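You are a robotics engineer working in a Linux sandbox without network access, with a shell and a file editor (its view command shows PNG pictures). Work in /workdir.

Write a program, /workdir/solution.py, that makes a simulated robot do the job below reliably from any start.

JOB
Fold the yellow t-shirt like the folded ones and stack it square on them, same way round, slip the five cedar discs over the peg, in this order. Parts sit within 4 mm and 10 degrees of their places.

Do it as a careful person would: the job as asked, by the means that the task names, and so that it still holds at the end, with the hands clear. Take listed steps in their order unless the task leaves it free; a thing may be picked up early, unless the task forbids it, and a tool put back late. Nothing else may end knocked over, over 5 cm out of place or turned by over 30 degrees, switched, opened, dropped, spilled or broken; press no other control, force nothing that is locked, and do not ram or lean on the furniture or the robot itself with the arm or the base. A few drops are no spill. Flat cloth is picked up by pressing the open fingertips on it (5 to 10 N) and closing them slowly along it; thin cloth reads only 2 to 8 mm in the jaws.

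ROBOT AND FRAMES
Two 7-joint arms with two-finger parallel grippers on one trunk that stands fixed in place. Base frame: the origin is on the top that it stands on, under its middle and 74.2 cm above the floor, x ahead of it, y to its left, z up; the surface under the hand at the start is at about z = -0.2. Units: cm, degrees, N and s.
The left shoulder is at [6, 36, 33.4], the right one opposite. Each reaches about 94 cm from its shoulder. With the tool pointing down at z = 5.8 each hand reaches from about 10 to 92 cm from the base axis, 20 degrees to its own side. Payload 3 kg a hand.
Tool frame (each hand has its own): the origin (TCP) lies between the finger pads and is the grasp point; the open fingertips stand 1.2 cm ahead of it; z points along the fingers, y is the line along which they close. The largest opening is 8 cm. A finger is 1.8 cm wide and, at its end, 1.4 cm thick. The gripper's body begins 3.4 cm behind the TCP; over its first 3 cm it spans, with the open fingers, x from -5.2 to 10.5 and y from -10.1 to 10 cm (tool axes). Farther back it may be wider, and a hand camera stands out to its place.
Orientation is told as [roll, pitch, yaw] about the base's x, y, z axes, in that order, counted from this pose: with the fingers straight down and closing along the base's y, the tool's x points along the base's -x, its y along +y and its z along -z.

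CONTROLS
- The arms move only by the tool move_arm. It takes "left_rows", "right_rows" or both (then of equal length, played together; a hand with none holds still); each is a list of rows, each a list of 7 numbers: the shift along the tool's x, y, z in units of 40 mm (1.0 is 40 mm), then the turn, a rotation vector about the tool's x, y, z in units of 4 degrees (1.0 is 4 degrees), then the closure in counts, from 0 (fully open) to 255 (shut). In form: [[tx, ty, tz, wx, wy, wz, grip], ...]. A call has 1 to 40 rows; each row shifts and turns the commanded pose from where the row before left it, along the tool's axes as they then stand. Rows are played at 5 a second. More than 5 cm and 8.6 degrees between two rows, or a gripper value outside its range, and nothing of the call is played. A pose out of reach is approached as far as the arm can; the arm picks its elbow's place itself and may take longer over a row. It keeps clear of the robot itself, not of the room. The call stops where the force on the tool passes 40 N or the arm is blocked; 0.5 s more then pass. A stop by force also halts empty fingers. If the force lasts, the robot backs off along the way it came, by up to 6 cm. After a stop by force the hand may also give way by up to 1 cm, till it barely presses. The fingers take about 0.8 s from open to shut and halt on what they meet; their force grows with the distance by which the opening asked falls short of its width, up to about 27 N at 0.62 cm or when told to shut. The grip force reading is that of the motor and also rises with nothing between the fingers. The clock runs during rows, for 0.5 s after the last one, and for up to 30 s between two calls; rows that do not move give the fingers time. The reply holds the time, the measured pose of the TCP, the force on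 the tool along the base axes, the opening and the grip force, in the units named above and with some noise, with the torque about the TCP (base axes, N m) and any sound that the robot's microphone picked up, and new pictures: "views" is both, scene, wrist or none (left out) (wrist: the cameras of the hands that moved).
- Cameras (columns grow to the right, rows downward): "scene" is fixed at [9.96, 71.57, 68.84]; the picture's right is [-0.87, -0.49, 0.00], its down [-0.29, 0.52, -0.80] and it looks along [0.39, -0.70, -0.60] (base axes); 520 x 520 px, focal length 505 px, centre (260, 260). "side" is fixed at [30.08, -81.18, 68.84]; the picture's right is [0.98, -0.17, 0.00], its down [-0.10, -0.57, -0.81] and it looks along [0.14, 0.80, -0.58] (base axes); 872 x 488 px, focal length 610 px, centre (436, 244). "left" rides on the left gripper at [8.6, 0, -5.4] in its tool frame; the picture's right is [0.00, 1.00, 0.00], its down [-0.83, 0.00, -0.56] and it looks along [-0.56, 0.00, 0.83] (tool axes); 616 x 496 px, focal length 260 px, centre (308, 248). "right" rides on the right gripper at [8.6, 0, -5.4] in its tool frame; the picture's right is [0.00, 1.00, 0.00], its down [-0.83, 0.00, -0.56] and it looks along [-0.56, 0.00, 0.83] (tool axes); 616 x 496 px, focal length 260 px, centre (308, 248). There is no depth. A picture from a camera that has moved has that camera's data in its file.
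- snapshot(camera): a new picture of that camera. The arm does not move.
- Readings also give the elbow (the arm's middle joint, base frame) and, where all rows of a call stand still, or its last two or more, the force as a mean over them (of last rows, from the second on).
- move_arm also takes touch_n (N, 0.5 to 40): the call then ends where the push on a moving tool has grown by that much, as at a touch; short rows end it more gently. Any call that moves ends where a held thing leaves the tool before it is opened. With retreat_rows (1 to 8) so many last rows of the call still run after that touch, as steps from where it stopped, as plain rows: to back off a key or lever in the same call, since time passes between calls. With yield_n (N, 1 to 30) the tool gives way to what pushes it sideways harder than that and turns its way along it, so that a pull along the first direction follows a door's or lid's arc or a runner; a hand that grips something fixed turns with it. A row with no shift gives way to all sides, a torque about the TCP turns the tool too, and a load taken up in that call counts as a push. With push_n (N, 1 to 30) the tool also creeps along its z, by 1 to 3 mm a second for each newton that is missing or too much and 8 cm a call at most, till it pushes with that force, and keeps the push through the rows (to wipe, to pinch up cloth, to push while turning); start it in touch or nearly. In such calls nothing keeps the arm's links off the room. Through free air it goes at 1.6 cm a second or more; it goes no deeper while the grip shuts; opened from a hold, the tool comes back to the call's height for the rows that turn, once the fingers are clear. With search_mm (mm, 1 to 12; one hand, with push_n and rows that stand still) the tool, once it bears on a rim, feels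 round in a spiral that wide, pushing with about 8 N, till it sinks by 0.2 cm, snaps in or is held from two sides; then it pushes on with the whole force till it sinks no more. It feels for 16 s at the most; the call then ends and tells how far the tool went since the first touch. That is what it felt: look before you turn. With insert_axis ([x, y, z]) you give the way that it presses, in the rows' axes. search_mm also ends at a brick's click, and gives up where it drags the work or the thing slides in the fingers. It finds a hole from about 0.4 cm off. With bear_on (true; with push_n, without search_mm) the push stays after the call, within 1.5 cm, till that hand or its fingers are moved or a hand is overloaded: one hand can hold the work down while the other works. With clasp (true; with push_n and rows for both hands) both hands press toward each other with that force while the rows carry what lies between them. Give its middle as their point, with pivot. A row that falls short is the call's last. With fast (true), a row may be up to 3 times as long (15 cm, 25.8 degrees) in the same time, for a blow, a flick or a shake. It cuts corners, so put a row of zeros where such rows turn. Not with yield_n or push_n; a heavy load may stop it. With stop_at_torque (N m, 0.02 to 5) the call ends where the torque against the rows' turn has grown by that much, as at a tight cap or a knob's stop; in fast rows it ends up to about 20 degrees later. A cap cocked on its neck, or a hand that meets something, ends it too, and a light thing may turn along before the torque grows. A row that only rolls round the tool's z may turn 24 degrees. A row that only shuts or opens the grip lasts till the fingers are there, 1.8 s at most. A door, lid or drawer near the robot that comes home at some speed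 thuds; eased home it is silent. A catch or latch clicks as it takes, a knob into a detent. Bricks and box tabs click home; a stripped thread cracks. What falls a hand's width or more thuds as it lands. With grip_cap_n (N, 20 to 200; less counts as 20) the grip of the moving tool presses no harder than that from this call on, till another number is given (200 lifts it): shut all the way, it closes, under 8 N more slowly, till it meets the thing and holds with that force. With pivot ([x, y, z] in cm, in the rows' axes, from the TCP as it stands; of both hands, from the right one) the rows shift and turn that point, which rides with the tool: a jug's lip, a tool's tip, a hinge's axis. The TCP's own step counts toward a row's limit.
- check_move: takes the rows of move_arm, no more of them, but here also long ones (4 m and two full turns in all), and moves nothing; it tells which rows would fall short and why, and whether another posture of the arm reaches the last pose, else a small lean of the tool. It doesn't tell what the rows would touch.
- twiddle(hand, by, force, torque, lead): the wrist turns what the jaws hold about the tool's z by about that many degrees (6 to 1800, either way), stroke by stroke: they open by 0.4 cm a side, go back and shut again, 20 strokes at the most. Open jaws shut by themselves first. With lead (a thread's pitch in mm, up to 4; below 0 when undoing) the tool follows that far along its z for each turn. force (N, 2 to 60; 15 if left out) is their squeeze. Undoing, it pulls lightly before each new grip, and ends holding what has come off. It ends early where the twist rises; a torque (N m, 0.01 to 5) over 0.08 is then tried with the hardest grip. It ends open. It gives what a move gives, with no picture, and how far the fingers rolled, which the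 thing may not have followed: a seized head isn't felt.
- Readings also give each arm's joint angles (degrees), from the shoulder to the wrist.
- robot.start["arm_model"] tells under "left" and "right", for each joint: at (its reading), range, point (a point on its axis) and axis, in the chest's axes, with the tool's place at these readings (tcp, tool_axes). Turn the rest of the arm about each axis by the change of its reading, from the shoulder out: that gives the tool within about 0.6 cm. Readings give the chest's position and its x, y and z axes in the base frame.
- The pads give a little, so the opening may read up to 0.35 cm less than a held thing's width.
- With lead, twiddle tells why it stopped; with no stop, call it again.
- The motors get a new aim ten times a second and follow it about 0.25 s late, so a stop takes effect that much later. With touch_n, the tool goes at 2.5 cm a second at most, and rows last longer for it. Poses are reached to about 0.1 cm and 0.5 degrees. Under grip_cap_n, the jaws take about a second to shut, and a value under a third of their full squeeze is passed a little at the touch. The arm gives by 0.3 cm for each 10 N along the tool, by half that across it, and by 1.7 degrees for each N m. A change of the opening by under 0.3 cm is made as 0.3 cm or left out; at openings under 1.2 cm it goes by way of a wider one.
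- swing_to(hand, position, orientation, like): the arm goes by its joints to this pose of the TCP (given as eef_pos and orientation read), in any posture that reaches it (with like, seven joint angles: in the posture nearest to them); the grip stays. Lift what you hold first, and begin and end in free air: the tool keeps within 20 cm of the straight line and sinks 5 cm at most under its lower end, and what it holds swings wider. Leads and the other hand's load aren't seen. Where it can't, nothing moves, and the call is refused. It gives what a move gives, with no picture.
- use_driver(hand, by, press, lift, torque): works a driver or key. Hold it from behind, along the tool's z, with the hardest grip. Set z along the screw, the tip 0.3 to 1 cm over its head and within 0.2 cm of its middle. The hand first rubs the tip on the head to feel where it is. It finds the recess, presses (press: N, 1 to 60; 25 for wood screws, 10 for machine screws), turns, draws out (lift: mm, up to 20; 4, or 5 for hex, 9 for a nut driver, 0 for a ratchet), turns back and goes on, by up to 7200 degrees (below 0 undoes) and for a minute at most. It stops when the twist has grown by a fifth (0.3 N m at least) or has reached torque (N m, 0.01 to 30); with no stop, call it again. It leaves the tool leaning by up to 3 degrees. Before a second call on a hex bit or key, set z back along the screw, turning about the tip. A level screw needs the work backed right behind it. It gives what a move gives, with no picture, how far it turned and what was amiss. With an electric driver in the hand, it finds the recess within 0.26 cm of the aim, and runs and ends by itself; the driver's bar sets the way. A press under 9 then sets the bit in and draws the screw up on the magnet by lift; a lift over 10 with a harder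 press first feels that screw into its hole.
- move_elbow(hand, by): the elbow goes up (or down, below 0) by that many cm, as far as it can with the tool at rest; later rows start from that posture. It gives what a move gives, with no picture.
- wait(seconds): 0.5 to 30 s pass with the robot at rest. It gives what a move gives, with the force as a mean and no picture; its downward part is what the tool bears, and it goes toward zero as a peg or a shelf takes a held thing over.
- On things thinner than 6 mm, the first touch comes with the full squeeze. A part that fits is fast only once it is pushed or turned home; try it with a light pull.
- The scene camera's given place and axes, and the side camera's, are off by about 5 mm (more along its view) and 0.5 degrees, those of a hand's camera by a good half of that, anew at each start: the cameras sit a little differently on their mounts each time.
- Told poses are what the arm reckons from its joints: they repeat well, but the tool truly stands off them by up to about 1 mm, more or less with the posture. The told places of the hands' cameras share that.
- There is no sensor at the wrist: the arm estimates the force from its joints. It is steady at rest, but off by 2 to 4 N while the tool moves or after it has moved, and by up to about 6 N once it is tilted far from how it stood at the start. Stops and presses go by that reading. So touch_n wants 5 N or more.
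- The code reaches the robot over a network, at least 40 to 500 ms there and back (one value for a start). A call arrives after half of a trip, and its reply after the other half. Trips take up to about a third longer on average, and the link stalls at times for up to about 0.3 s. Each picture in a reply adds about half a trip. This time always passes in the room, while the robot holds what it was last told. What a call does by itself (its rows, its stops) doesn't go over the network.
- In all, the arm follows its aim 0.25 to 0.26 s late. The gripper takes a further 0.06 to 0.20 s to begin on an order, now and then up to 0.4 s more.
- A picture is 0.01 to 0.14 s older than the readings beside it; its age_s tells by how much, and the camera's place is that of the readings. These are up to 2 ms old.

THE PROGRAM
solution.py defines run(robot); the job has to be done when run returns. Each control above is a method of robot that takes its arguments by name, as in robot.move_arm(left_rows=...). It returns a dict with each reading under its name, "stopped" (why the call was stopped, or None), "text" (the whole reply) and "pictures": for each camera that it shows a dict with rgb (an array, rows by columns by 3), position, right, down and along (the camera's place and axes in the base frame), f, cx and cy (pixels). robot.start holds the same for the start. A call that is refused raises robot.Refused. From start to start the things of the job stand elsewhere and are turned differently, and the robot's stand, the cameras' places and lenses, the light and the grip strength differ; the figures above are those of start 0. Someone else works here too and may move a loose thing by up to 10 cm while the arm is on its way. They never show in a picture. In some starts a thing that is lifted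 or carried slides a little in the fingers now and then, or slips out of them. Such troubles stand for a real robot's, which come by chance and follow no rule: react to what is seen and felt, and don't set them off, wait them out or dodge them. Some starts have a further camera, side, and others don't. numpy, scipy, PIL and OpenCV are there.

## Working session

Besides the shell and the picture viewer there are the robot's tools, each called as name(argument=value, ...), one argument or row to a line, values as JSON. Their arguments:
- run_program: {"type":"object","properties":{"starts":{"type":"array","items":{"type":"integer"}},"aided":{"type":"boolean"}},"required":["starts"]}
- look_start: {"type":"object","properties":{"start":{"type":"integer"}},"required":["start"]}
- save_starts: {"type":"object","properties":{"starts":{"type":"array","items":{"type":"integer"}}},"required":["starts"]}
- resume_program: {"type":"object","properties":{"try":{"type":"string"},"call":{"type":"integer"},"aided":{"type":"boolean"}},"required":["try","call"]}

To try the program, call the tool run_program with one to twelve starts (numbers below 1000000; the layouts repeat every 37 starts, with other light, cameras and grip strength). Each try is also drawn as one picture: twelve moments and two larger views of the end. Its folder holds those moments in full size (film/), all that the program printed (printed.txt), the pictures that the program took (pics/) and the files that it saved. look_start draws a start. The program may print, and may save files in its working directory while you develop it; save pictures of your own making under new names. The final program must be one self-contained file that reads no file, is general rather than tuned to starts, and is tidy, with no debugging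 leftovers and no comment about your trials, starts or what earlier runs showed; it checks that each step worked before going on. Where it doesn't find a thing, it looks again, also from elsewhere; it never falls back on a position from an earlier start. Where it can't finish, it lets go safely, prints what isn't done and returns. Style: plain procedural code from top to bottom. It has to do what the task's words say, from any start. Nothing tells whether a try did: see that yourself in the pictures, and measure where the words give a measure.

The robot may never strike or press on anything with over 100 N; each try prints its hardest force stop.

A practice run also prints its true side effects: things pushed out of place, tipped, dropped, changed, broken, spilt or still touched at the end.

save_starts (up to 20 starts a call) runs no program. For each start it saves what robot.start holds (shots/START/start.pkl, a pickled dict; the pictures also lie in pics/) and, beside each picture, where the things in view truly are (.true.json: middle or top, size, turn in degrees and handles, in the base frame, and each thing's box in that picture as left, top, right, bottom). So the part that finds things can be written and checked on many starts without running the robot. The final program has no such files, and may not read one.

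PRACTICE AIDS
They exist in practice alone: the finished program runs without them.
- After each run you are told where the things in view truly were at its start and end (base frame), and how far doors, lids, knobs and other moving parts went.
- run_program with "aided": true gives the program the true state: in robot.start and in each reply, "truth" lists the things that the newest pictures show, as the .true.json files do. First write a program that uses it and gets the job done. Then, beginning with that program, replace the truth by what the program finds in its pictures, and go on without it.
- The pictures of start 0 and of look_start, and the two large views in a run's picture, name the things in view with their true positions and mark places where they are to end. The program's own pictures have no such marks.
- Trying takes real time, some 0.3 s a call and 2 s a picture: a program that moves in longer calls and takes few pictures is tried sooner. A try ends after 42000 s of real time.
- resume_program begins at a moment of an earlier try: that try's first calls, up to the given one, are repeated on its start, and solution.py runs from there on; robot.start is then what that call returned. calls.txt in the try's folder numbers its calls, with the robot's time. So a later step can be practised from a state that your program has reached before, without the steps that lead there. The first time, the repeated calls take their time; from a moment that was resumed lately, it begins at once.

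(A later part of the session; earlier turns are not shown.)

```bash
cd /workdir && wc -l src/*.py && cat dev/mk.sh dev/r6.py
```

```text
  403 src/1_base.py
  273 src/2_vision.py
   97 src/3_model.py
  304 src/4_plan.py
  181 src/5_shirt.py
  219 src/6_discs.py
   14 src/7_run.py
 1491 total
#!/bin/sh
# usage: mk.sh [extra files]   (dev build);  mk.sh final
cd /workdir
if [ "$1" = final ]; then cat src/*.py > solution.py; else cat src/*.py dev/tail.py "$@" > solution.py; fi
python3 -c "import ast;ast.parse(open('solution.py').read())" && wc -l solution.py


def thread_discs():
    return True


after("survey")(lambda out: world.update(moves_left=9))
```

```bash
cd /workdir && cat src/1_base.py
```

```text
"""Fold the yellow t-shirt, stack it on the folded ones, then slip the five cedar discs over the peg.

Units are cm, degrees and N, in the base frame. A hand's pose is [x, y, z, yaw, lean_x, lean_y]:
the lean tells which way, and by how many degrees, the wrist stands off from straight above the fingers.
"""
import itertools

import cv2
import numpy as np
from scipy import ndimage, optimize
from scipy.spatial.transform import Rotation

# The robot.
HANDS = ("left", "right")
SHOULDER = {"left": np.array([6.0, 36.0, 33.4]), "right": np.array([6.0, -36.0, 33.4])}
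MID_YAW = {"left": -45.0, "right": 45.0}
DOWN = np.diag([-1.0, 1.0, -1.0])
CAMERA = np.array([8.6, 0.0, -5.4])
TIP = 1.2
HULL = np.array([(10.3, 2.3, -4.4), (10.3, -2.3, -4.4), (6, 0, -3.4), (3, 10, -3.4), (3, -10, -3.4), (-3, 10, -3.4),
                 (-3, -10, -3.4), (0, 5, -3.4), (0, -5, -3.4), (-5.2, 0, -3.4)])
# Its fixed parts as upright cylinders: x, y, radius, foot, top.
POSTS = [(-1, 0, 2.5, 0, 120), (0, 0, 4.5, 0, 12), (5, 36, 10, 0, 60), (5, -36, 10, 0, 60),
         (6, 36, 13, 27, 40), (6, -36, 13, 27, 40)]
POLE_LEAN = 0.08
# An arm's joints: link length, offset and twist (Denavit-Hartenberg), angle at the reading 0, and the readings' range.
JOINTS = np.array([(0, 0, 0, 0, -164, 164), (0, 0, -90, 0, -99, 99), (0, 31.6, 90, 0, -164, 164), (8.25, 0, 90, 0, 40, 174),
                   (-8.25, 38.4, -90, 0, -164, 164), (0, 0, 90, 180, -33, 179), (8.8, 20.7, 90, 180, -209, 119)])
SENSE = {"left": np.array([-1, 1, -1, -1, -1, -1, -1]), "right": np.array([1, 1, 1, -1, 1, -1, 1])}
# An arm's shape as balls: link, x, y, z, radius. The first eight are its foot and upper arm.
BALLS = np.array([(0, 0, 0, -28, 9), (0, 0, 0, -20, 7), (0, 0, 0, -12, 6.5), (0, 0, -7, 0, 6), (1, 0, 0, 7, 6), (1, 0, 0, 0, 6),
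                  (1, 0, -10, 2, 6), (1, 0, -17, 0, 5.7), (2, 0, 0, -8, 6), (2, 8.25, 5.5, 0, 5.5), (3, 0, 0, 5.5, 5.5),
                  (3, -8.25, 8, 0, 5.8), (4, 0, 0, -23, 5.6), (4, 0, 5, -17, 4.2), (4, 0, 8.5, -10, 3.2), (4, 0, 8, 0, 5),
                  (4, 0, 0, 0, 5), (5, 8.8, 3.5, 0, 4.6), (5, 8.8, -2, 0, 4.6), (6, 0, 0, -12.7, 4.6), (6, 0, 6.8, -7, 3.6),
                  (6, 0, -6.8, -7, 3.6), (6, 0, 0, -7, 3.6), (6, 7.6, 0, -6.5, 3.2), (6, 0, 0, -1, 2.8)])

# The flat shirt: u runs across from its middle line, v from the hem to the collar.
HALF_SHIRT = np.array([[0, 0], [15.9, 0], [15.9, 25], [18.5, 22.5], [24.7, 29], [13.3, 37], [6.2, 40.3],
                       [5.3, 41.6], [3.5, 39.9], [0, 39.5]])
SHIRT = np.vstack([HALF_SHIRT, HALF_SHIRT[::-1] * [-1, 1]])
DOT = np.array([0.0, 30.0])
HEM, SLEEVE, SEAM = HALF_SHIRT[[1, 4, 5]]
# The two-handed holds that open a shirt out, from the last one back to the first.
STEPS = ("crease", "edge", "diagonal", "sleeves")
PINCH_Z, LAY_Z, CLEAR_Z = 1.8, 2.8, 17.0
# A pinch this wide takes the layers underneath as well.
WIDE_PINCH = 7.0
# The knit is taut between two hands once it is drawn out by this much.
STRETCH = 1.7
PILE_TOP = 4.8
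# A style tells for each hand: how far the elbow is swung; the wrist's outward lean at the pinch, at the top of the lay and
# at its end; its forward lean at the top and at the end; its twist at the pinch, and how that changes on the way up.
# The rows are: usual, least, most, and the scale of the cost.
STYLE = np.tile([(0, 15, 15, 15, 0, 17, 0, 0), (-90, -22, -40, -22, -40, -18, -85, -60),
                 (90, 20, 45, 20, 40, 18, 85, 60), (50, 20, 30, 20, 30, 10, 40, 30)], 2)
MOVE_COST, TOO_COSTLY = 40, 400

# The cedar discs.
DISCS, DISC_RADIUS, DISC_HEIGHT = 5, 1.8, 1.6
BOARD_TOP, PEG_TOP = 0.8, 9.6

# Maps of the table are indexed [x, y], with PX cells a centimetre.
PX = 5
MAP_CORNER = np.array([-15.0, -110.0])
CELLS = MAP_CORNER + np.indices((115 * PX, 185 * PX)).transpose(1, 2, 0) / PX

# The robot, its last readings, and what has been found out about the table.
world = {}


# ---------------------------------------------------------------- geometry

def unit(angle):
    return np.stack([np.cos(np.radians(angle)), np.sin(np.radians(angle))], -1)


def heading(v):
    return np.degrees(np.arctan2(v[..., 1], v[..., 0]))


def length(v):
    return np.linalg.norm(v, axis=-1)


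def wrap(angle):
    return (angle + 180) % 360 - 180


def frame_at(origin, angle):
    """A plane frame is three rows: its origin and its two axes."""
    return np.array([origin, unit(angle), unit(angle + 90)])


def out_of(frame, points):
    points = np.asarray(points, float)
    return (frame[..., :1, :] if points.ndim > 1 else frame[..., 0, :]) + points @ frame[..., 1:, :]


def into(frame, points):
    return (points - frame[0]) @ frame[1:].T


def resample(polygon, step):
    closed = np.vstack([polygon, polygon[:1]])
    walked = np.r_[0, np.cumsum(length(np.diff(closed, axis=0)))]
    return np.stack([np.interp(np.arange(0, walked[-1], step), walked, c) for c in closed.T], 1)


def sample(grid, points):
    cells = (np.asarray(points, float)[..., :2] - MAP_CORNER) * PX
    return ndimage.map_coordinates(grid, cells.reshape(-1, 2).T, order=1, mode="nearest").reshape(cells.shape[:-1])


def depth_in(mask):
    """The distance to a region's rim: above zero inside it, below zero outside."""
    inside, outside = (cv2.distanceTransform(m.astype(np.uint8), cv2.DIST_L2, 0) for m in (mask, ~mask))
    return np.clip(np.where(mask, inside - 0.5, 0.5 - outside) / PX, -200, 200)


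def region(polygon):
    corners = np.round((polygon - MAP_CORNER)[:, ::-1] * PX * 16).astype(np.int32)
    return cv2.fillPoly(np.zeros(CELLS.shape[:2], np.uint8), [corners], 1, shift=4) > 0


# ---------------------------------------------------------------- the arms

def place(hand, xy, z, yaw, lean=(0, 0)):
    """A pose, or many, with the yaw counted within the wrist's range."""
    xy, lean = np.asarray(xy, float), np.asarray(lean, float)
    mid = heading(xy[..., :2] - SHOULDER[hand][:2]) + MID_YAW[hand]
    return np.stack(np.broadcast_arrays(xy[..., 0], xy[..., 1], z, mid + wrap(yaw - mid), lean[..., 0], lean[..., 1]), -1)


def raised(q, by):
    return q + np.array([0, 0, by, 0, 0, 0])


def backed(q, by):
    """A pose drawn back along its fingers."""
    return q - np.r_[by * tool_axes(q)[:, 2], 0, 0, 0]


def tool_axes(q):
    rows = q.reshape(-1, 6)
    lean = Rotation.from_rotvec(rows[:, [5, 4, 3]] * [-1, 1, 0], degrees=True).as_matrix()
    yaw = Rotation.from_rotvec(rows[:, [5, 4, 3]] * [0, 0, 1], degrees=True).as_matrix()
    return (lean @ yaw @ DOWN).reshape(q.shape[:-1] + (3, 3))


def reading(hand, name):
    return world["reply"][hand + "_" + name]


def measured_axes(hand):
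    return Rotation.from_euler("xyz", reading(hand, "orientation"), degrees=True).as_matrix() @ DOWN


def pose(hand):
    axes, position = measured_axes(hand), reading(hand, "eef_pos")
    lean = unit(heading(-axes[:, 2])) * np.degrees(np.arccos(np.clip(-axes[2, 2], -1, 1)))
    upright = Rotation.from_rotvec([lean[1], -lean[0], 0], degrees=True).as_matrix() @ axes
    return place(hand, position, position[2], heading(-upright[:, 0]), lean)


def is_at(hand, q):
    off = pose(hand) - q
    return length(off[:3]) < 1.2 and length(wrap(off[3:])) < 6


def clear_of_work(hand):
    """A hand's pose, lifted over all that is on the table."""
    return raised(pose(hand), max(0, world["table_z"] + CLEAR_Z - pose(hand)[2]))


def clearance(q, points, gap):
    """How far points keep from the fingers, the palm and the camera of a hand at these poses."""
    local = (points - q[..., None, :3]) @ tool_axes(q)
    local[..., 1] = abs(local[..., 1])
    boxes = np.array([[(-0.9, gap / 2, -3.4), (0.9, gap / 2 + 1.7, TIP)], [(-4, 0, -25), (4, 10.1, -3.4)],
                      [(-5.2, 0, -25), (11, 2.5, -3.4)]])
    return np.min([length(local - np.clip(local, low, high)).min(-1) for low, high in boxes], axis=0)


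def hand_room(hand, q):
    """By how many cm poses keep within the wrist's turn and the hand clear of the things on the table."""
    hull = q[..., None, :3] + HULL @ np.swapaxes(tool_axes(q), -1, -2)
    room = [(175 - abs(wrap(q[..., 3] - heading(q[..., :3] - SHOULDER[hand]) - MID_YAW[hand]))) / 4,
            2 + 3 * (hull[..., 2].min(-1) - world["table_z"] - 0.6)]
    for depth, top in world["obstacles"].values():
        room.append(2 * np.maximum(-sample(depth, hull), hull[..., 2] - world["table_z"] - top).min(-1))
    if "peg" in world:
        room.append(2 * clearance(q, world["peg"] - np.outer([0, 2.5, 5, 7.5], (0, 0, 1)), 6) - 3)
    return np.min(room, axis=0)


def leeway(hand, q):
    """By how many cm poses keep within the arm's reach and clear of the robot and the things on the table."""
    axes = tool_axes(q)
    along = axes[..., 2]
    stem = q[..., :3] - 20.7 * along
    outward = (stem - SHOULDER[hand]) * [1, 1, 0]
    offset = outward - along * np.sum(outward * along, -1, keepdims=True)
    wrist = stem - 8.8 * offset / length(offset)[..., None]
    span = length(wrist - SHOULDER[hand])
    twist = abs(wrap(q[..., 3] - heading(outward) - MID_YAW[hand]))
    room = [70.5 - span, span - 22.5, length(outward) - 21, (158 - twist) / 4, hand_room(hand, q)]
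    hull = q[..., None, :3] + HULL @ np.swapaxes(axes, -1, -2)
    for x, y, radius, foot, top in POSTS:
        parts = [(hull, 1.0), (stem[..., None, :], 5.0)] + [(wrist[..., None, :], 8.0)] * int(y != SHOULDER[hand][1])
        for points, thick in parts:
            over = abs(points[..., 2] - (foot + top) / 2) - (top - foot) / 2
            room.append(np.maximum(np.hypot(points[..., 0] - x, points[..., 1] - y) - radius, over).min(-1) - thick)
    return np.min(room, axis=0)


def links(hand, joints):
    """The origin and the three axes of each of an arm's links. The last is the tool."""
    turns = unit(joints * SENSE[hand] + JOINTS[:, 3])[..., None]
    origin, (x, y, z) = SHOULDER[hand], np.eye(3)
    frames = np.empty(joints.shape + (4, 3))
    for i, ((reach, offset), (cos, sin)) in enumerate(zip(JOINTS[:, :2], unit(JOINTS[:, 2]))):
        y, z = cos * y + sin * z, cos * z - sin * y
        origin = origin + reach * x + offset * z
        x, y = turns[..., i, 0, :] * x + turns[..., i, 1, :] * y, turns[..., i, 0, :] * y - turns[..., i, 1, :] * x
        for row, vector in enumerate((origin, x, y, z)):
            frames[..., i, row, :] = vector
    return frames


def postures(hand, joints, path):
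    """An arm's joints along a path of poses. Like the robot, it turns them as little as it can at each step."""
    goals, found = tool_axes(path), []
    for i in range(path.shape[-2]):
        for _ in range(3 if i else 10):
            frames = links(hand, joints)
            points, axes = frames[..., 0, :], frames[..., 3, :] * SENSE[hand][:, None]
            rates = np.concatenate([np.cross(axes, points[..., 6:, :] - points) / 40, axes], -1)
            miss = np.concatenate([(path[..., i, :3] - points[..., 6, :]) / 40,
                                   np.cross(frames[..., 6, 1:, :], goals[..., i, :, :], axisb=-2).sum(-2) / 2], -1)
            step = np.degrees(rates @ np.linalg.solve(np.swapaxes(rates, -1, -2) @ rates + 0.002 * np.eye(6), miss[..., None]))[..., 0]
            joints = joints + step * 40 / np.maximum(40, length(step))[..., None]
        found.append(joints)
    return np.stack(found, -2)


def upright(hand, q, swung=0.0):
    """Joints from which an arm comes to a pose with its elbow upright, or swung aside."""
    sense, azimuth = SENSE[hand][0], heading(q[..., :3] - 20 * tool_axes(q)[..., 2] - SHOULDER[hand])
    return np.stack(np.broadcast_arrays(sense * azimuth - swung, 15, swung, 110, 0, 55, sense * (azimuth - q[..., 3])), -1)


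def posture_at(hand, q, swung):
    return postures(hand, upright(hand, q, swung), q[None])[0]


def balls_of(hand, joints):
    middles = out_of(links(hand, joints)[..., BALLS[:, 0].astype(int), :, :], BALLS[:, None, 1:4])[..., 0, :]
    return np.concatenate([middles, 0 * middles[..., :1] + BALLS[:, 4:]], -1)


def gap_between(a, b):
    """The least gap between two sets of balls (x, y, z, radius)."""
    squares = length(a[..., :3])[..., None] ** 2 + length(b[..., None, :, :3]) ** 2 - 2 * a[..., :3] @ np.swapaxes(b[..., :3], -1, -2)
    return (np.sqrt(abs(squares)) - a[..., 3:] - b[..., None, :, 3]).min((-1, -2))


def cramped(room):
    """A fault that grows as a room falls below 3 cm, and steeply near 0."""
    return sum(slope * np.maximum(0, start - room) for start, slope in ((3, 0.5), (1.3, 2.5), (0.2, 6)))


def rehearse(paths, starts):
    """Go through the hands' paths in thought. Gives faults for joint limits, reach and collisions."""
    rooms, arms = [], []
    for hand, path in paths.items():
        joints = postures(hand, starts[hand], path)
        arms.append(balls_of(hand, joints))
        x, y, z, radius = np.moveaxis(arms[-1], -1, 0)
        rooms += [np.minimum((joints - JOINTS[:, 4]) / 5, (JOINTS[:, 5] - joints) / (5, 4, 5, 2, 5, 5, 5)).min(-1),
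                  3.2 - 2 * length(arms[-1][..., -1, :3] + tool_axes(path)[..., 2] - path[..., :3]),
                  (np.hypot(x + POLE_LEAN * z, y) - radius - np.interp(z, (6, 14), (5, 3))).min(-1),
                  gap_between(arms[-1][..., :8, :], arms[-1][..., 13:, :]) - 1,
                  hand_room(hand, path) + 0.5]
    if len(arms) == 2:
        rooms.append(gap_between(*arms) - 1.5)
    return cramped(np.concatenate(np.broadcast_arrays(*rooms), -1))


# ---------------------------------------------------------------- moving

def counts(gap):
    return float(np.clip(255 * (1 - gap / 8), 0, 255))


def play(rows, **options):
    world["reply"] = world["robot"].move_arm(**{hand + "_rows": r for hand, r in rows.items()}, **options)
    return not world["reply"]["stopped"]


def rows_through(hand, path):
    position, axes, rows = np.array(reading(hand, "eef_pos")), measured_axes(hand), []
    for q, turned in zip(path, tool_axes(path)):
        step = np.r_[axes.T @ (q[:3] - position), Rotation.from_matrix(axes.T @ turned).as_rotvec(degrees=True)]
        rows.append([*map(float, step / 4), counts(world["gap"][hand])])
        position, axes = q[:3], turned
    return rows


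def follow(paths, **options):
    """Play a row for each pose of the hands' paths. True if the hands arrived."""
    for first in range(0, max(map(len, paths.values())), 40):
        parts = {hand: path[first:first + 40] for hand, path in paths.items()}
        rows = {hand: rows_through(hand, part) for hand, part in parts.items()}
        stride = max(max(length(row[:3]) / 1.22, length(row[3:6]) / 2.1) for r in rows.values() for row in r)
        if stride > 3 or not play(rows, **options, **({"fast": True} if stride > 1 else {})):
            return False
        if not all(is_at(hand, part[-1]) for hand, part in parts.items()):
            return False
    return True


def go(*stops, speed=22.0, turn=38.0, gap=None, **options):
    """Move through stops, each a dict of a pose for every moving hand. True if the hands arrived.

    Where an arm falls short, its elbow is moved and it goes on from there."""
    ways = {hand: np.array([pose(hand)] + [stop[hand] for stop in stops]) for hand in stops[0]}
    if gap is not None:
        world["gap"].update(dict.fromkeys(ways, gap))
    steps = np.diff(list(ways.values()), axis=1)
    seconds = np.maximum(length(steps[..., :3]) / speed, length(steps[..., 3:]) / turn).max(0)
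    due = np.r_[0, np.cumsum(5 * seconds + 1e-6)]
    ticks = np.linspace(0, due[-1], int(np.ceil(due[-1])) + 1)[1:]
    paths = {hand: np.stack([np.interp(ticks, due, c) for c in way.T], 1) for hand, way in ways.items()}
    for shift in (20, -6, None):
        if follow(paths, **options):
            return True
        text = world["reply"]["text"]
        if shift is None or world["reply"]["stopped"]:
            return False
        if "other arm" in text and len(paths) == 2 and length(pose("left")[:3] - pose("right")[:3]) < 30:
            world["reply"] = world["robot"].move_elbow(hand="right", by=-6)
        else:
            for hand in [hand for hand in paths if hand + " hand out of reach" in text]:
                world["reply"] = world["robot"].move_elbow(hand=hand, by=shift)
        reached = np.argmin(sum(length((path - pose(hand)) / (1, 1, 1, 2, 2, 2)) for hand, path in paths.items()))
        paths = {hand: path[reached:] for hand, path in paths.items()}


def swing_straight(hand, q, swung):
    robot = world["robot"]
    try:
        world["reply"] = robot.swing_to(
            hand=hand, position=q[:3].tolist(), like=posture_at(hand, q, swung).tolist(),
            orientation=Rotation.from_matrix(tool_axes(q) @ DOWN).as_euler("xyz", degrees=True).tolist())
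    except robot.Refused:
        return False
    return is_at(hand, q)


def swing(hand, q, swung=0.0):
    """Lift a hand and bring it to a pose by the arm's joints, with the elbow upright or swung aside. True if it arrived.

    Where the direct way is barred, the hand is turned farther out, where it has more room."""
    if not is_at(hand, clear_of_work(hand)):
        go({hand: clear_of_work(hand)})
    if swing_straight(hand, q, swung):
        return True
    roomy = place(hand, (44, 0.7 * SHOULDER[hand][1]), 30, q[3], q[4:])
    go({hand: np.r_[0.75 * pose(hand)[:3] + 0.25 * roomy[:3], pose(hand)[3:]]})
    return swing_straight(hand, roomy, swung) and (swing_straight(hand, q, swung) or go({hand: q}, speed=15))


def bring(stop, swung=(0, 0)):
    """Lift the hands off the work and swing them to these poses, in the order that keeps the arms farthest apart."""
    if not all(is_at(hand, clear_of_work(hand)) for hand in stop):
        go({hand: clear_of_work(hand) for hand in stop})
    swung, order = dict(zip(HANDS, swung)), list(stop)
    if len(stop) == 2:
        left, right = (balls_of(hand, np.linspace(reading(hand, "joint angles"), posture_at(hand, stop[hand], swung[hand]), 16))
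                       for hand in HANDS)
        left_first, right_first = (min(gap_between(left[1:], right[i]).min(), gap_between(right[1:], left[-1 - i]).min()) for i in (0, -1))
        order = HANDS if left_first > right_first else HANDS[::-1]
    for way, hand in itertools.product((swing_straight, swing), order):
        if not is_at(hand, stop[hand]):
            way(hand, stop[hand], swung[hand])
    return all(is_at(hand, q) for hand, q in stop.items())


def touch_down(hand, q):
    """Lower a hand slowly toward a pose until it touches. True if it touched."""
    go({hand: q}, speed=1.0, touch_n=6)
    return bool(world["reply"]["stopped"])


def grip(hands, gaps, **options):
    world["gap"].update(dict.fromkeys(hands, gaps[-1]))
    return play(dict.fromkeys(hands, [[0, 0, 0, 0, 0, 0, counts(gap)] for gap in gaps]), **options)


def let_go(hands, gap):
    """Open the fingers and draw them back."""
    grip(hands, [gap])
    return go({hand: backed(pose(hand), 7) for hand in hands})
```

```bash
cd /workdir && cat src/2_vision.py src/3_model.py
```

```text
# ---------------------------------------------------------------- seeing

def eye_pose(hand, spot, height, yaw, tilt=0.0):
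    """The pose with the hand's camera over a spot, looking down, or by tilt degrees ahead."""
    q = place(hand, spot, world["table_z"] + height, yaw, unit(yaw) * (34.2 - tilt))
    q[..., :3] -= tool_axes(q) @ CAMERA
    return q


def picture(hand):
    return world["robot"].snapshot(camera=hand)["pictures"][hand]


def seen_at(pic, points):
    """The colours that a hand's picture shows at these points, and whether it sees them past its open fingers."""
    rays = points - pic["position"]
    ahead = np.maximum(rays @ np.asarray(pic["along"]), 1e-3)
    right, down = rays @ np.asarray(pic["right"]) / ahead, rays @ np.asarray(pic["down"]) / ahead
    col, row = pic["cx"] + pic["f"] * right - 0.5, pic["cy"] + pic["f"] * down - 0.5
    smooth = cv2.GaussianBlur(pic["rgb"].astype(np.float32), (0, 0), 0.7)
    rgb = cv2.remap(smooth, col.astype(np.float32), row.astype(np.float32), cv2.INTER_LINEAR) + 4
    seen = (col > 1) & (col < smooth.shape[1] - 2) & (row > 1) & (down < 0.7) & ((down < 0.26) | (abs(right) < 0.3))
    return rgb, seen


def top_view(pic, height):
    return seen_at(pic, np.dstack([CELLS, np.full(CELLS.shape[:2], world["table_z"] + height)]))


def redness(rgb):
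    return (rgb[..., 0] - rgb[..., 1]) / np.maximum(rgb[..., 0], rgb[..., 1])


def yellowness(rgb):
    return 1 - rgb[..., 2] / rgb[..., 1] - 1.3 * abs(redness(rgb))


def tidied(mask, operation, size):
    kernel = cv2.getStructuringElement(cv2.MORPH_ELLIPSE, (int(size * PX) | 1,) * 2)
    return cv2.morphologyEx(mask.astype(np.uint8), operation, kernel) > 0


def largest(mask):
    labels, count = ndimage.label(mask)
    return labels == 1 + np.argmax(np.bincount(labels.ravel())[1:]) if count else mask


def area(mask):
    return mask.sum() / PX ** 2


def outline_of(mask):
    contours = cv2.findContours(mask.astype(np.uint8), cv2.RETR_EXTERNAL, cv2.CHAIN_APPROX_NONE)[0]
    return resample(MAP_CORNER + max(contours, key=len)[:, 0, ::-1] / PX, 0.7)


def box_of(outline, angle):
    """The rectangle that an outline follows best, as a frame (x within 45 degrees of angle) and its size."""
    angles = angle + np.arange(-45, 45, 0.5)
    spans = [np.percentile(outline @ unit(angles + turn).T, [7, 93], axis=0) for turn in (0, 90)]
    best = np.argmin(np.diff(spans[0], axis=0) * np.diff(spans[1], axis=0))
    frame = frame_at((0, 0), angles[best])
    low, high = into(frame, outline).min(0), into(frame, outline).max(0)
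    return frame_at(out_of(frame, (low + high) / 2), angles[best]), high - low


def find_pile(pic):
    """The top folded shirt: a frame whose x runs from its collar to its fold, and its size."""
    rgb, seen = top_view(pic, 4.2)
    green = -redness(rgb)
    bright = seen & (rgb[..., 1] > 0.4 * np.percentile(rgb[..., 1][seen], 80)) & (rgb[..., 1] > 0.9 * rgb[..., 2])
    level = (np.percentile(green[bright], 40) + np.sort(green[bright])[-150 * PX ** 2:].min()) / 2
    labels = ndimage.label(tidied(bright & (green > level), cv2.MORPH_OPEN, 0.8))[0]
    patches = 1 + np.flatnonzero(np.bincount(labels.ravel())[1:] > 200 * PX ** 2)
    for label in sorted(patches, key=lambda patch: -green[labels == patch].mean()):
        mask = ndimage.binary_fill_holes(labels == label)
        frame, size = box_of(outline_of(mask), 0)
        if size[0] < size[1]:
            frame, size = box_of(outline_of(mask), heading(frame[2]))
        if size[0] < 30 and area(mask) > 0.7 * size.prod():
            along = into(frame, CELLS[mask])[:, 0]
            if np.sum(along > size[0] / 2 - 2) < np.sum(along < 2 - size[0] / 2):
                frame = frame_at(frame[0], heading(-frame[1]))
            return {"frame": frame, "size": size, "mask": mask, "whole": seen[tidied(mask, cv2.MORPH_DILATE, 2)].all()}
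    return None


def find_shirt(pic, height=0.5):
    """The yellow shirt as seen from above, with the place of the red dot of its print if that shows."""
    rgb, seen = top_view(pic, height)
    yellow = yellowness(rgb)
    lit = seen & (world["on_table"] > -4) & (rgb[..., 1] > 25)
    if area(lit) < 150:
        return None
    cloth = np.sort(yellow[lit])[-100 * PX ** 2]
    wood = min(np.median(yellow[lit & (yellow > -0.03) & (yellow < cloth - 0.2)]), 0.25) if cloth > 0.35 else 1
    mask = tidied(lit & (yellow > (cloth + wood) / 2), cv2.MORPH_OPEN, 0.6)
    tint = redness(rgb) - np.median(redness(rgb)[lit])
    printed = tidied(mask, cv2.MORPH_DILATE, 5) & lit & (abs(tint) > 0.15) & (world["free"] > 1) & (rgb.max(-1) > 50)
    printed &= (tint < 0) | (rgb[..., 0] > 0.7 * np.median(rgb[..., 0][lit]))
    mask = ndimage.binary_fill_holes(largest(tidied(mask | tidied(printed, cv2.MORPH_OPEN, 0.6), cv2.MORPH_CLOSE, 1.4)))
    if area(mask) < 100:
        return None
    red = (redness(rgb) - np.median(redness(rgb)[mask])) * (mask & (rgb[..., 0] > 0.75 * np.median(rgb[..., 0][mask])))
    dot = largest(tidied(red > max(0.14, red.max() / 2), cv2.MORPH_OPEN, 1.2))
    return {"mask": mask, "depth": depth_in(mask), "outline": outline_of(mask), "rgb": rgb,
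            "dot": CELLS[dot].mean(0) if area(dot) > 3 else None,
            "whole": seen[tidied(mask, cv2.MORPH_DILATE, 1)].all()}


def ring_of(grid, radius):
    """A map's values on a circle round each cell."""
    return np.array([np.roll(grid, shift, (0, 1)) for shift in np.round(unit(np.arange(0, 360, 30)) * radius * PX).astype(int)])


def peaks_of(score, least):
    peaks = (score == ndimage.maximum_filter(score, 3 * PX)) & (score > least)
    spots = []
    for peak, top in sorted(zip(CELLS[peaks].tolist(), score[peaks]), key=lambda found: -found[1]):
        weights = np.maximum(0, score - top / 2) * (length(CELLS - peak) < 1.2)
        spots.append(np.average(CELLS.reshape(-1, 2), axis=0, weights=weights.ravel()))
    return spots


def find_peg(pic, near, within):
    """The peg, from a picture taken about straight above it: a spot of pale wood with the brown board all round."""
    rgb, seen = top_view(pic, near[2] - world["table_z"])
    pale = np.log(cv2.GaussianBlur(np.maximum(2 * rgb[..., 1] - rgb[..., 2], 4), (0, 0), 0.15 * PX))
    score = pale - ring_of(pale, 1.6).max(0)
    spots = peaks_of(score * (seen & (length(CELLS - near[:2]) < within) & (rgb[..., 2] < 0.85 * rgb[..., 0])), 0.2)
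    return np.r_[spots[0], near[2]] if spots else None


def find_discs(pic, height=2.2, on_rim=False):
    """The middles of orange rings whose tops are at about this height over the table, or of any small orange spots."""
    rgb, seen = top_view(pic, height)
    orange = cv2.GaussianBlur(rgb[..., 0] - rgb[..., 1], (0, 0), 0.12 * PX) * seen
    ring, around = np.sort(ring_of(orange, 1.2), axis=0), np.sort(ring_of(orange, DISC_RADIUS + 0.9), axis=0)
    score = np.minimum(ring[1] - orange, 1.3 * (ring[1] - around[6])) / (abs(ring[6]) + 15)
    if on_rim:
        spot = cv2.GaussianBlur(orange, (0, 0), 0.8 * PX)
        score = 1.25 * (spot - around[10]) / (abs(spot) + 15) * ring_of(seen, 3).all(0)
    return peaks_of(score * (world["on_table"] > 0), 0.25)


def find_edge(pic, middle, angle, reach):
    """The table's edge that lies toward angle from a spot: its outward normal and its offset along that."""
    best = (-np.inf, None, None)
    offsets = np.arange(8, 60, 0.5)
    for normal in angle + np.arange(-8, 8.1, 1):
        points = out_of(frame_at(middle, normal), np.stack(np.meshgrid(offsets, np.arange(-reach, reach), indexing="ij"), -1))
        rgb, seen = seen_at(pic, np.dstack([points, np.full(points.shape[:2], world["table_z"])]))
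        wood = np.minimum(yellowness(rgb), 0.15) + 0.1 * np.log(rgb[..., 1])
        drop = np.where(seen[:-3] & seen[3:], np.clip(wood[:-3] - wood[3:], -0.3, 0.3), 0).mean(1)
        drop = ndimage.gaussian_filter1d(drop, 1)
        if drop.max() > best[0]:
            best = (drop.max(), unit(normal), middle @ unit(normal) + offsets[np.argmax(drop)] + 0.75)
    return best[1:]


def map_table(pics):
    """Note where the table ends, which part of it is bare, and the middle of the room for folding."""
    pile = world["pile"]["frame"]
    far, far_at = find_edge(pics["right"], out_of(pile, (-5, -40)), heading(pile[1]), 22)
    side, side_at = find_edge(pics["right"], out_of(pile, (-8, -40)), heading(far) - 90, 20)
    world["on_table"] = np.minimum(far_at - CELLS @ far, side_at - CELLS @ side).astype(np.float32)
    world["work"] = frame_at(np.linalg.solve([far, side], [far_at - 20, (side_at + pile[0] @ side + 10) / 2]), heading(far))
    views = {hand: top_view(pic, 0.5) for hand, pic in pics.items()}
    nearer = length(CELLS - pics["left"]["position"][:2]) < length(CELLS - pics["right"]["position"][:2]) + 20
    things = np.zeros(CELLS.shape[:2], bool)
    for hand, share in (("left", nearer), ("right", ~(nearer & views["left"][1]))):
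        rgb, seen = views[hand]
        seen = seen & (world["on_table"] > 1.5)
        things |= seen & share & (redness(rgb) > np.median(redness(rgb)[seen]) + 0.14) & (rgb[..., 0] > 35)
    labels = ndimage.label(tidied(things, cv2.MORPH_OPEN, 1.0))[0]
    things = (labels > 0) & (np.bincount(labels.ravel())[labels] > 25 * PX ** 2)
    stack = tidied(world["pile"]["mask"], cv2.MORPH_DILATE, 1.5)
    bare = ~(things | tidied(stack, cv2.MORPH_DILATE, 3))
    for x, y, radius, foot, top in POSTS:
        bare &= (CELLS[..., 0] > x + min(radius, 9)) | (abs(CELLS[..., 1] - y) > radius)
    world.update(bare=depth_in(bare), free=np.minimum(depth_in(bare), world["on_table"]))
    world["obstacles"].update(low=(depth_in(things), 3.0), pile=(depth_in(stack), 5.0))


def bare_spot(room):
    """A pose of the right hand just over the table, where there is room and both hands reach."""
    room = np.minimum(room, 13) - 0.05 * length(CELLS - world["peg"][:2])
    spots = CELLS[::PX, ::PX][((room > 1) & (CELLS[..., 1] < world["peg"][1]))[::PX, ::PX]]
    poses = {hand: place(hand, spots, world["table_z"] + 3.2, heading(spots - SHOULDER[hand][:2]) + 2 * MID_YAW[hand]) for hand in HANDS}
    return poses["right"][np.argmax(sample(room, spots) + 5 * np.minimum(leeway("right", poses["right"]), 4)
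                                    + 0.5 * np.minimum(leeway("left", poses["left"]), 4))]


def feel_table(shirt):
    """Find the table's height with the right hand's fingertips."""
    q = bare_spot(np.minimum(world["free"], -shirt["depth"]))
    look_from({"left": rest_pose("left"), "right": raised(q, 14)})
    if go({"right": q}, gap=3):
        for _ in range(4):
            if touch_down("right", raised(q, -4.5)):
                grip(["right"], [3] * 5, push_n=9)
            if reading("right", "ft_force")[2] > 5.5:
                world["table_z"] = pose("right")[2] - TIP
                return go({"right": raised(q, 14)})
    return False


def look_from(stop):
    """Bring the hands to these poses and open the fingers out of the cameras' view."""
    bring(stop)
    if any(world["gap"][hand] < 8 for hand in stop):
        grip(stop, [8])


def view_from_above(hand, spot, height, tilt, aside=()):
    """A hand's picture from over a spot. It faces the table's far edge, unless the arm has more room otherwise."""
    poses = eye_pose(hand, spot, height, heading(world["work"][1]) + np.array([0, 30, -30, 60, -60, 90, -90, 130, 180]), tilt)
    look_from({hand: poses[np.argmax(np.minimum(leeway(hand, poses), 3))], **{other: rest_pose(other) for other in aside}})
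    return picture(hand)


def rest_pose(hand):
    return place(hand, (46, 26) if hand == "left" else (30, -66), 34, -60 if hand == "left" else 30)


def survey():
    """Find the pile, the peg, the table's edges and height, and the room to work in."""
    for spot, beside in [((48, 12), (6, 0)), ((55, 28), (8, 3)), ((45, -8), (8, -3)), ((35, 20), (3, 0)), ((60, 5), (7, 0))]:
        look_from({"left": eye_pose("left", spot, 52, 0, 8), "right": eye_pose("right", np.add(spot, (0, -50)), 50, 0, 8)})
        pile = find_pile(picture("left"))
        if pile is None:
            continue
        ahead = frame_at(pile["frame"][0], wrap(4 * heading(pile["frame"][1])) / 4)
        before_pile = out_of(ahead, np.subtract((-pile["size"][0] / 2, 0), beside))
        look_from({"left": eye_pose("left", before_pile, 48, heading(ahead[1]), 12),
                   "right": eye_pose("right", out_of(ahead, (-2, -46)), 52, heading(ahead[1]), 10)})
        pics = {hand: picture(hand) for hand in HANDS}
        pile, peg = find_pile(pics["left"]), find_peg(pics["left"], np.r_[before_pile, PEG_TOP], 9)
        if pile is None or peg is None or length(pile["frame"][0] - ahead[0]) > 12:
            continue
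        world.update(pile=pile, peg=peg)
        map_table(pics)
        shirt = find_shirt(pics["right"]) or look_at_shirt()
        if shirt and feel_table(shirt) and look_at_pile():
            world["peg"][2] = world["table_z"] + PEG_TOP
            map_table(pics)
            return True
    return False


def over_pile():
    return view_from_above("left", world["pile"]["frame"][0], 44, 8, ["right"])


def look_at_pile():
    pile = find_pile(over_pile())
    if pile and pile["whole"]:
        world["pile"] = pile
    return pile is world["pile"]


def look_at_shirt():
    """See the whole shirt from above with the right hand's camera, from several places if need be."""
    shirt = None
    for spot in out_of(world["work"], [(0, 0), (0, 25), (-12, -15), (10, -10)]):
        if shirt:
            spot = (shirt["outline"].min(0) + shirt["outline"].max(0)) / 2
        shirt = find_shirt(view_from_above("right", spot, 50, 10, ["left"]))
        if shirt and shirt["whole"]:
            break
    return shirt


# ---------------------------------------------------------------- how the shirt lies

SHIRT_RIM = resample(SHIRT, 1.5)
SHIRT_DEPTH = depth_in(region(SHIRT + (40, 0)))


def in_shirt(points):
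    return sample(SHIRT_DEPTH, points + (40, 0))


def past_crease(lie, points):
    """A lie is [x, y, turn, crease angle, crease offset]: the flat shirt, folded once along a line, on the table."""
    return (points - (0, 21)) @ unit(lie[3]) - lie[4]


def mirrored(lie, points):
    return points - 2 * past_crease(lie, points)[..., None] * unit(lie[3])


def on_table(lie, points):
    points = np.asarray(points, float)
    return out_of(frame_at(lie[:2], lie[2]), np.where(past_crease(lie, points)[..., None] > 0, mirrored(lie, points), points))


def misfit(lie, shirt):
    rim = into(frame_at(lie[:2], lie[2]), shirt["outline"][::2])
    inside = np.minimum(np.maximum(in_shirt(rim), in_shirt(mirrored(lie, rim))), -past_crease(lie, rim) - 0.3)
    outside = np.minimum(sample(shirt["depth"], on_table(lie, SHIRT_RIM)), 0)
    dot = 0 if shirt["dot"] is None else max(0, length(on_table(lie, DOT) - shirt["dot"]) - 1.5)
    return np.r_[inside, outside, [dot] * 8]


def refine(lie, shirt):
    for scale in (2.0, 0.7):
        lie = optimize.least_squares(misfit, lie, args=(shirt,), loss="cauchy", f_scale=scale, x_scale=[1, 1, 3, 3, 1], max_nfev=20).x
    return np.minimum(abs(misfit(lie, shirt)), 4).mean(), lie


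def fit_shirt(shirt):
    """The lie that explains the shirt's outline best, and its mean error."""
    angles = np.arange(0, 360, 5)
    rays = unit(angles)
    seen = (shirt["outline"] @ rays.T).max(0)
    turned = (np.arange(len(angles)) - np.arange(len(angles))[:, None]) % len(angles)
    guesses = []
    for angle in range(0, 360, 10):
        for offset in range(0, 28, 2):
            extent = (on_table([0, 0, 0, angle, offset], SHIRT_RIM) @ rays.T).max(0)
            gaps = seen - extent[turned]
            shifts = 2 * gaps @ rays / len(angles)
            errors = abs(gaps - shifts @ rays.T).mean(1)
            for turn in np.flatnonzero((errors < np.roll(errors, 1)) & (errors <= np.roll(errors, -1)) & (errors < 2.2)):
                lie = np.r_[shifts[turn], angles[turn], angle, offset]
                guesses.append((np.minimum(abs(misfit(lie, shirt)), 4).mean(), lie))
    starts = []
    for error, lie in sorted(guesses, key=lambda guess: guess[0]):
        if len(starts) < 10 and all(abs(wrap(lie[2:4] - other[2:4])).max() > 25 for other in starts):
            starts.append(lie)
    return min([refine(lie, shirt) for lie in starts], key=lambda fit: fit[0], default=(np.inf, None))


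def face_of(lie, shirt):
    """1 if the main part of the shirt lies face up, -1 if face down, 0 if that can't be seen."""
    part = -1 if past_crease(lie, DOT) > 0 else 1
    if abs(past_crease(lie, DOT)) < 1:
        return 0
    if shirt["dot"] is not None:
        return part
    return -part if in_shirt(mirrored(lie, DOT)) < -1 else 0


def lies_single(lie, point):
    return abs(past_crease(lie, point)) < 3 or in_shirt(mirrored(lie, point)) < -1.5


def inward_from(shirt, point):
    ring = unit(np.arange(0, 360, 10))
    return unit(heading(np.clip(sample(shirt["depth"], point + 2.5 * ring) + 0.3, 0, 0.6) @ ring))


def inside_corner(shirt, corner):
    """The spot to pinch for a corner of the outline: on the bare table, and deeper after each miss."""
    aim = corner + (1.5 + world["missed"]) * inward_from(shirt, corner)
    off = length(CELLS - aim) + 5 * np.maximum(0, 2.8 - world["free"]) + 20 * (shirt["depth"] < 0.7)
    return CELLS[np.unravel_index(np.argmin(off), off.shape)]


def tips_of(shirt):
    """Corners that stick out of the outline, sharpest first: (bluntness, where to pinch, inward direction)."""
    outline = shirt["outline"]
    blunt = sample(cv2.GaussianBlur(shirt["mask"].astype(np.float32), (0, 0), 3.0 * PX), outline)
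    corners = np.flatnonzero(blunt == ndimage.minimum_filter1d(blunt, 13, mode="wrap"))
    spots = [inside_corner(shirt, outline[i]) for i in corners]
    return sorted([(blunt[i] + length(spot - outline[i]) / 50, spot, inward_from(shirt, outline[i])) for i, spot in zip(corners, spots)],
                  key=lambda tip: tip[0])
```

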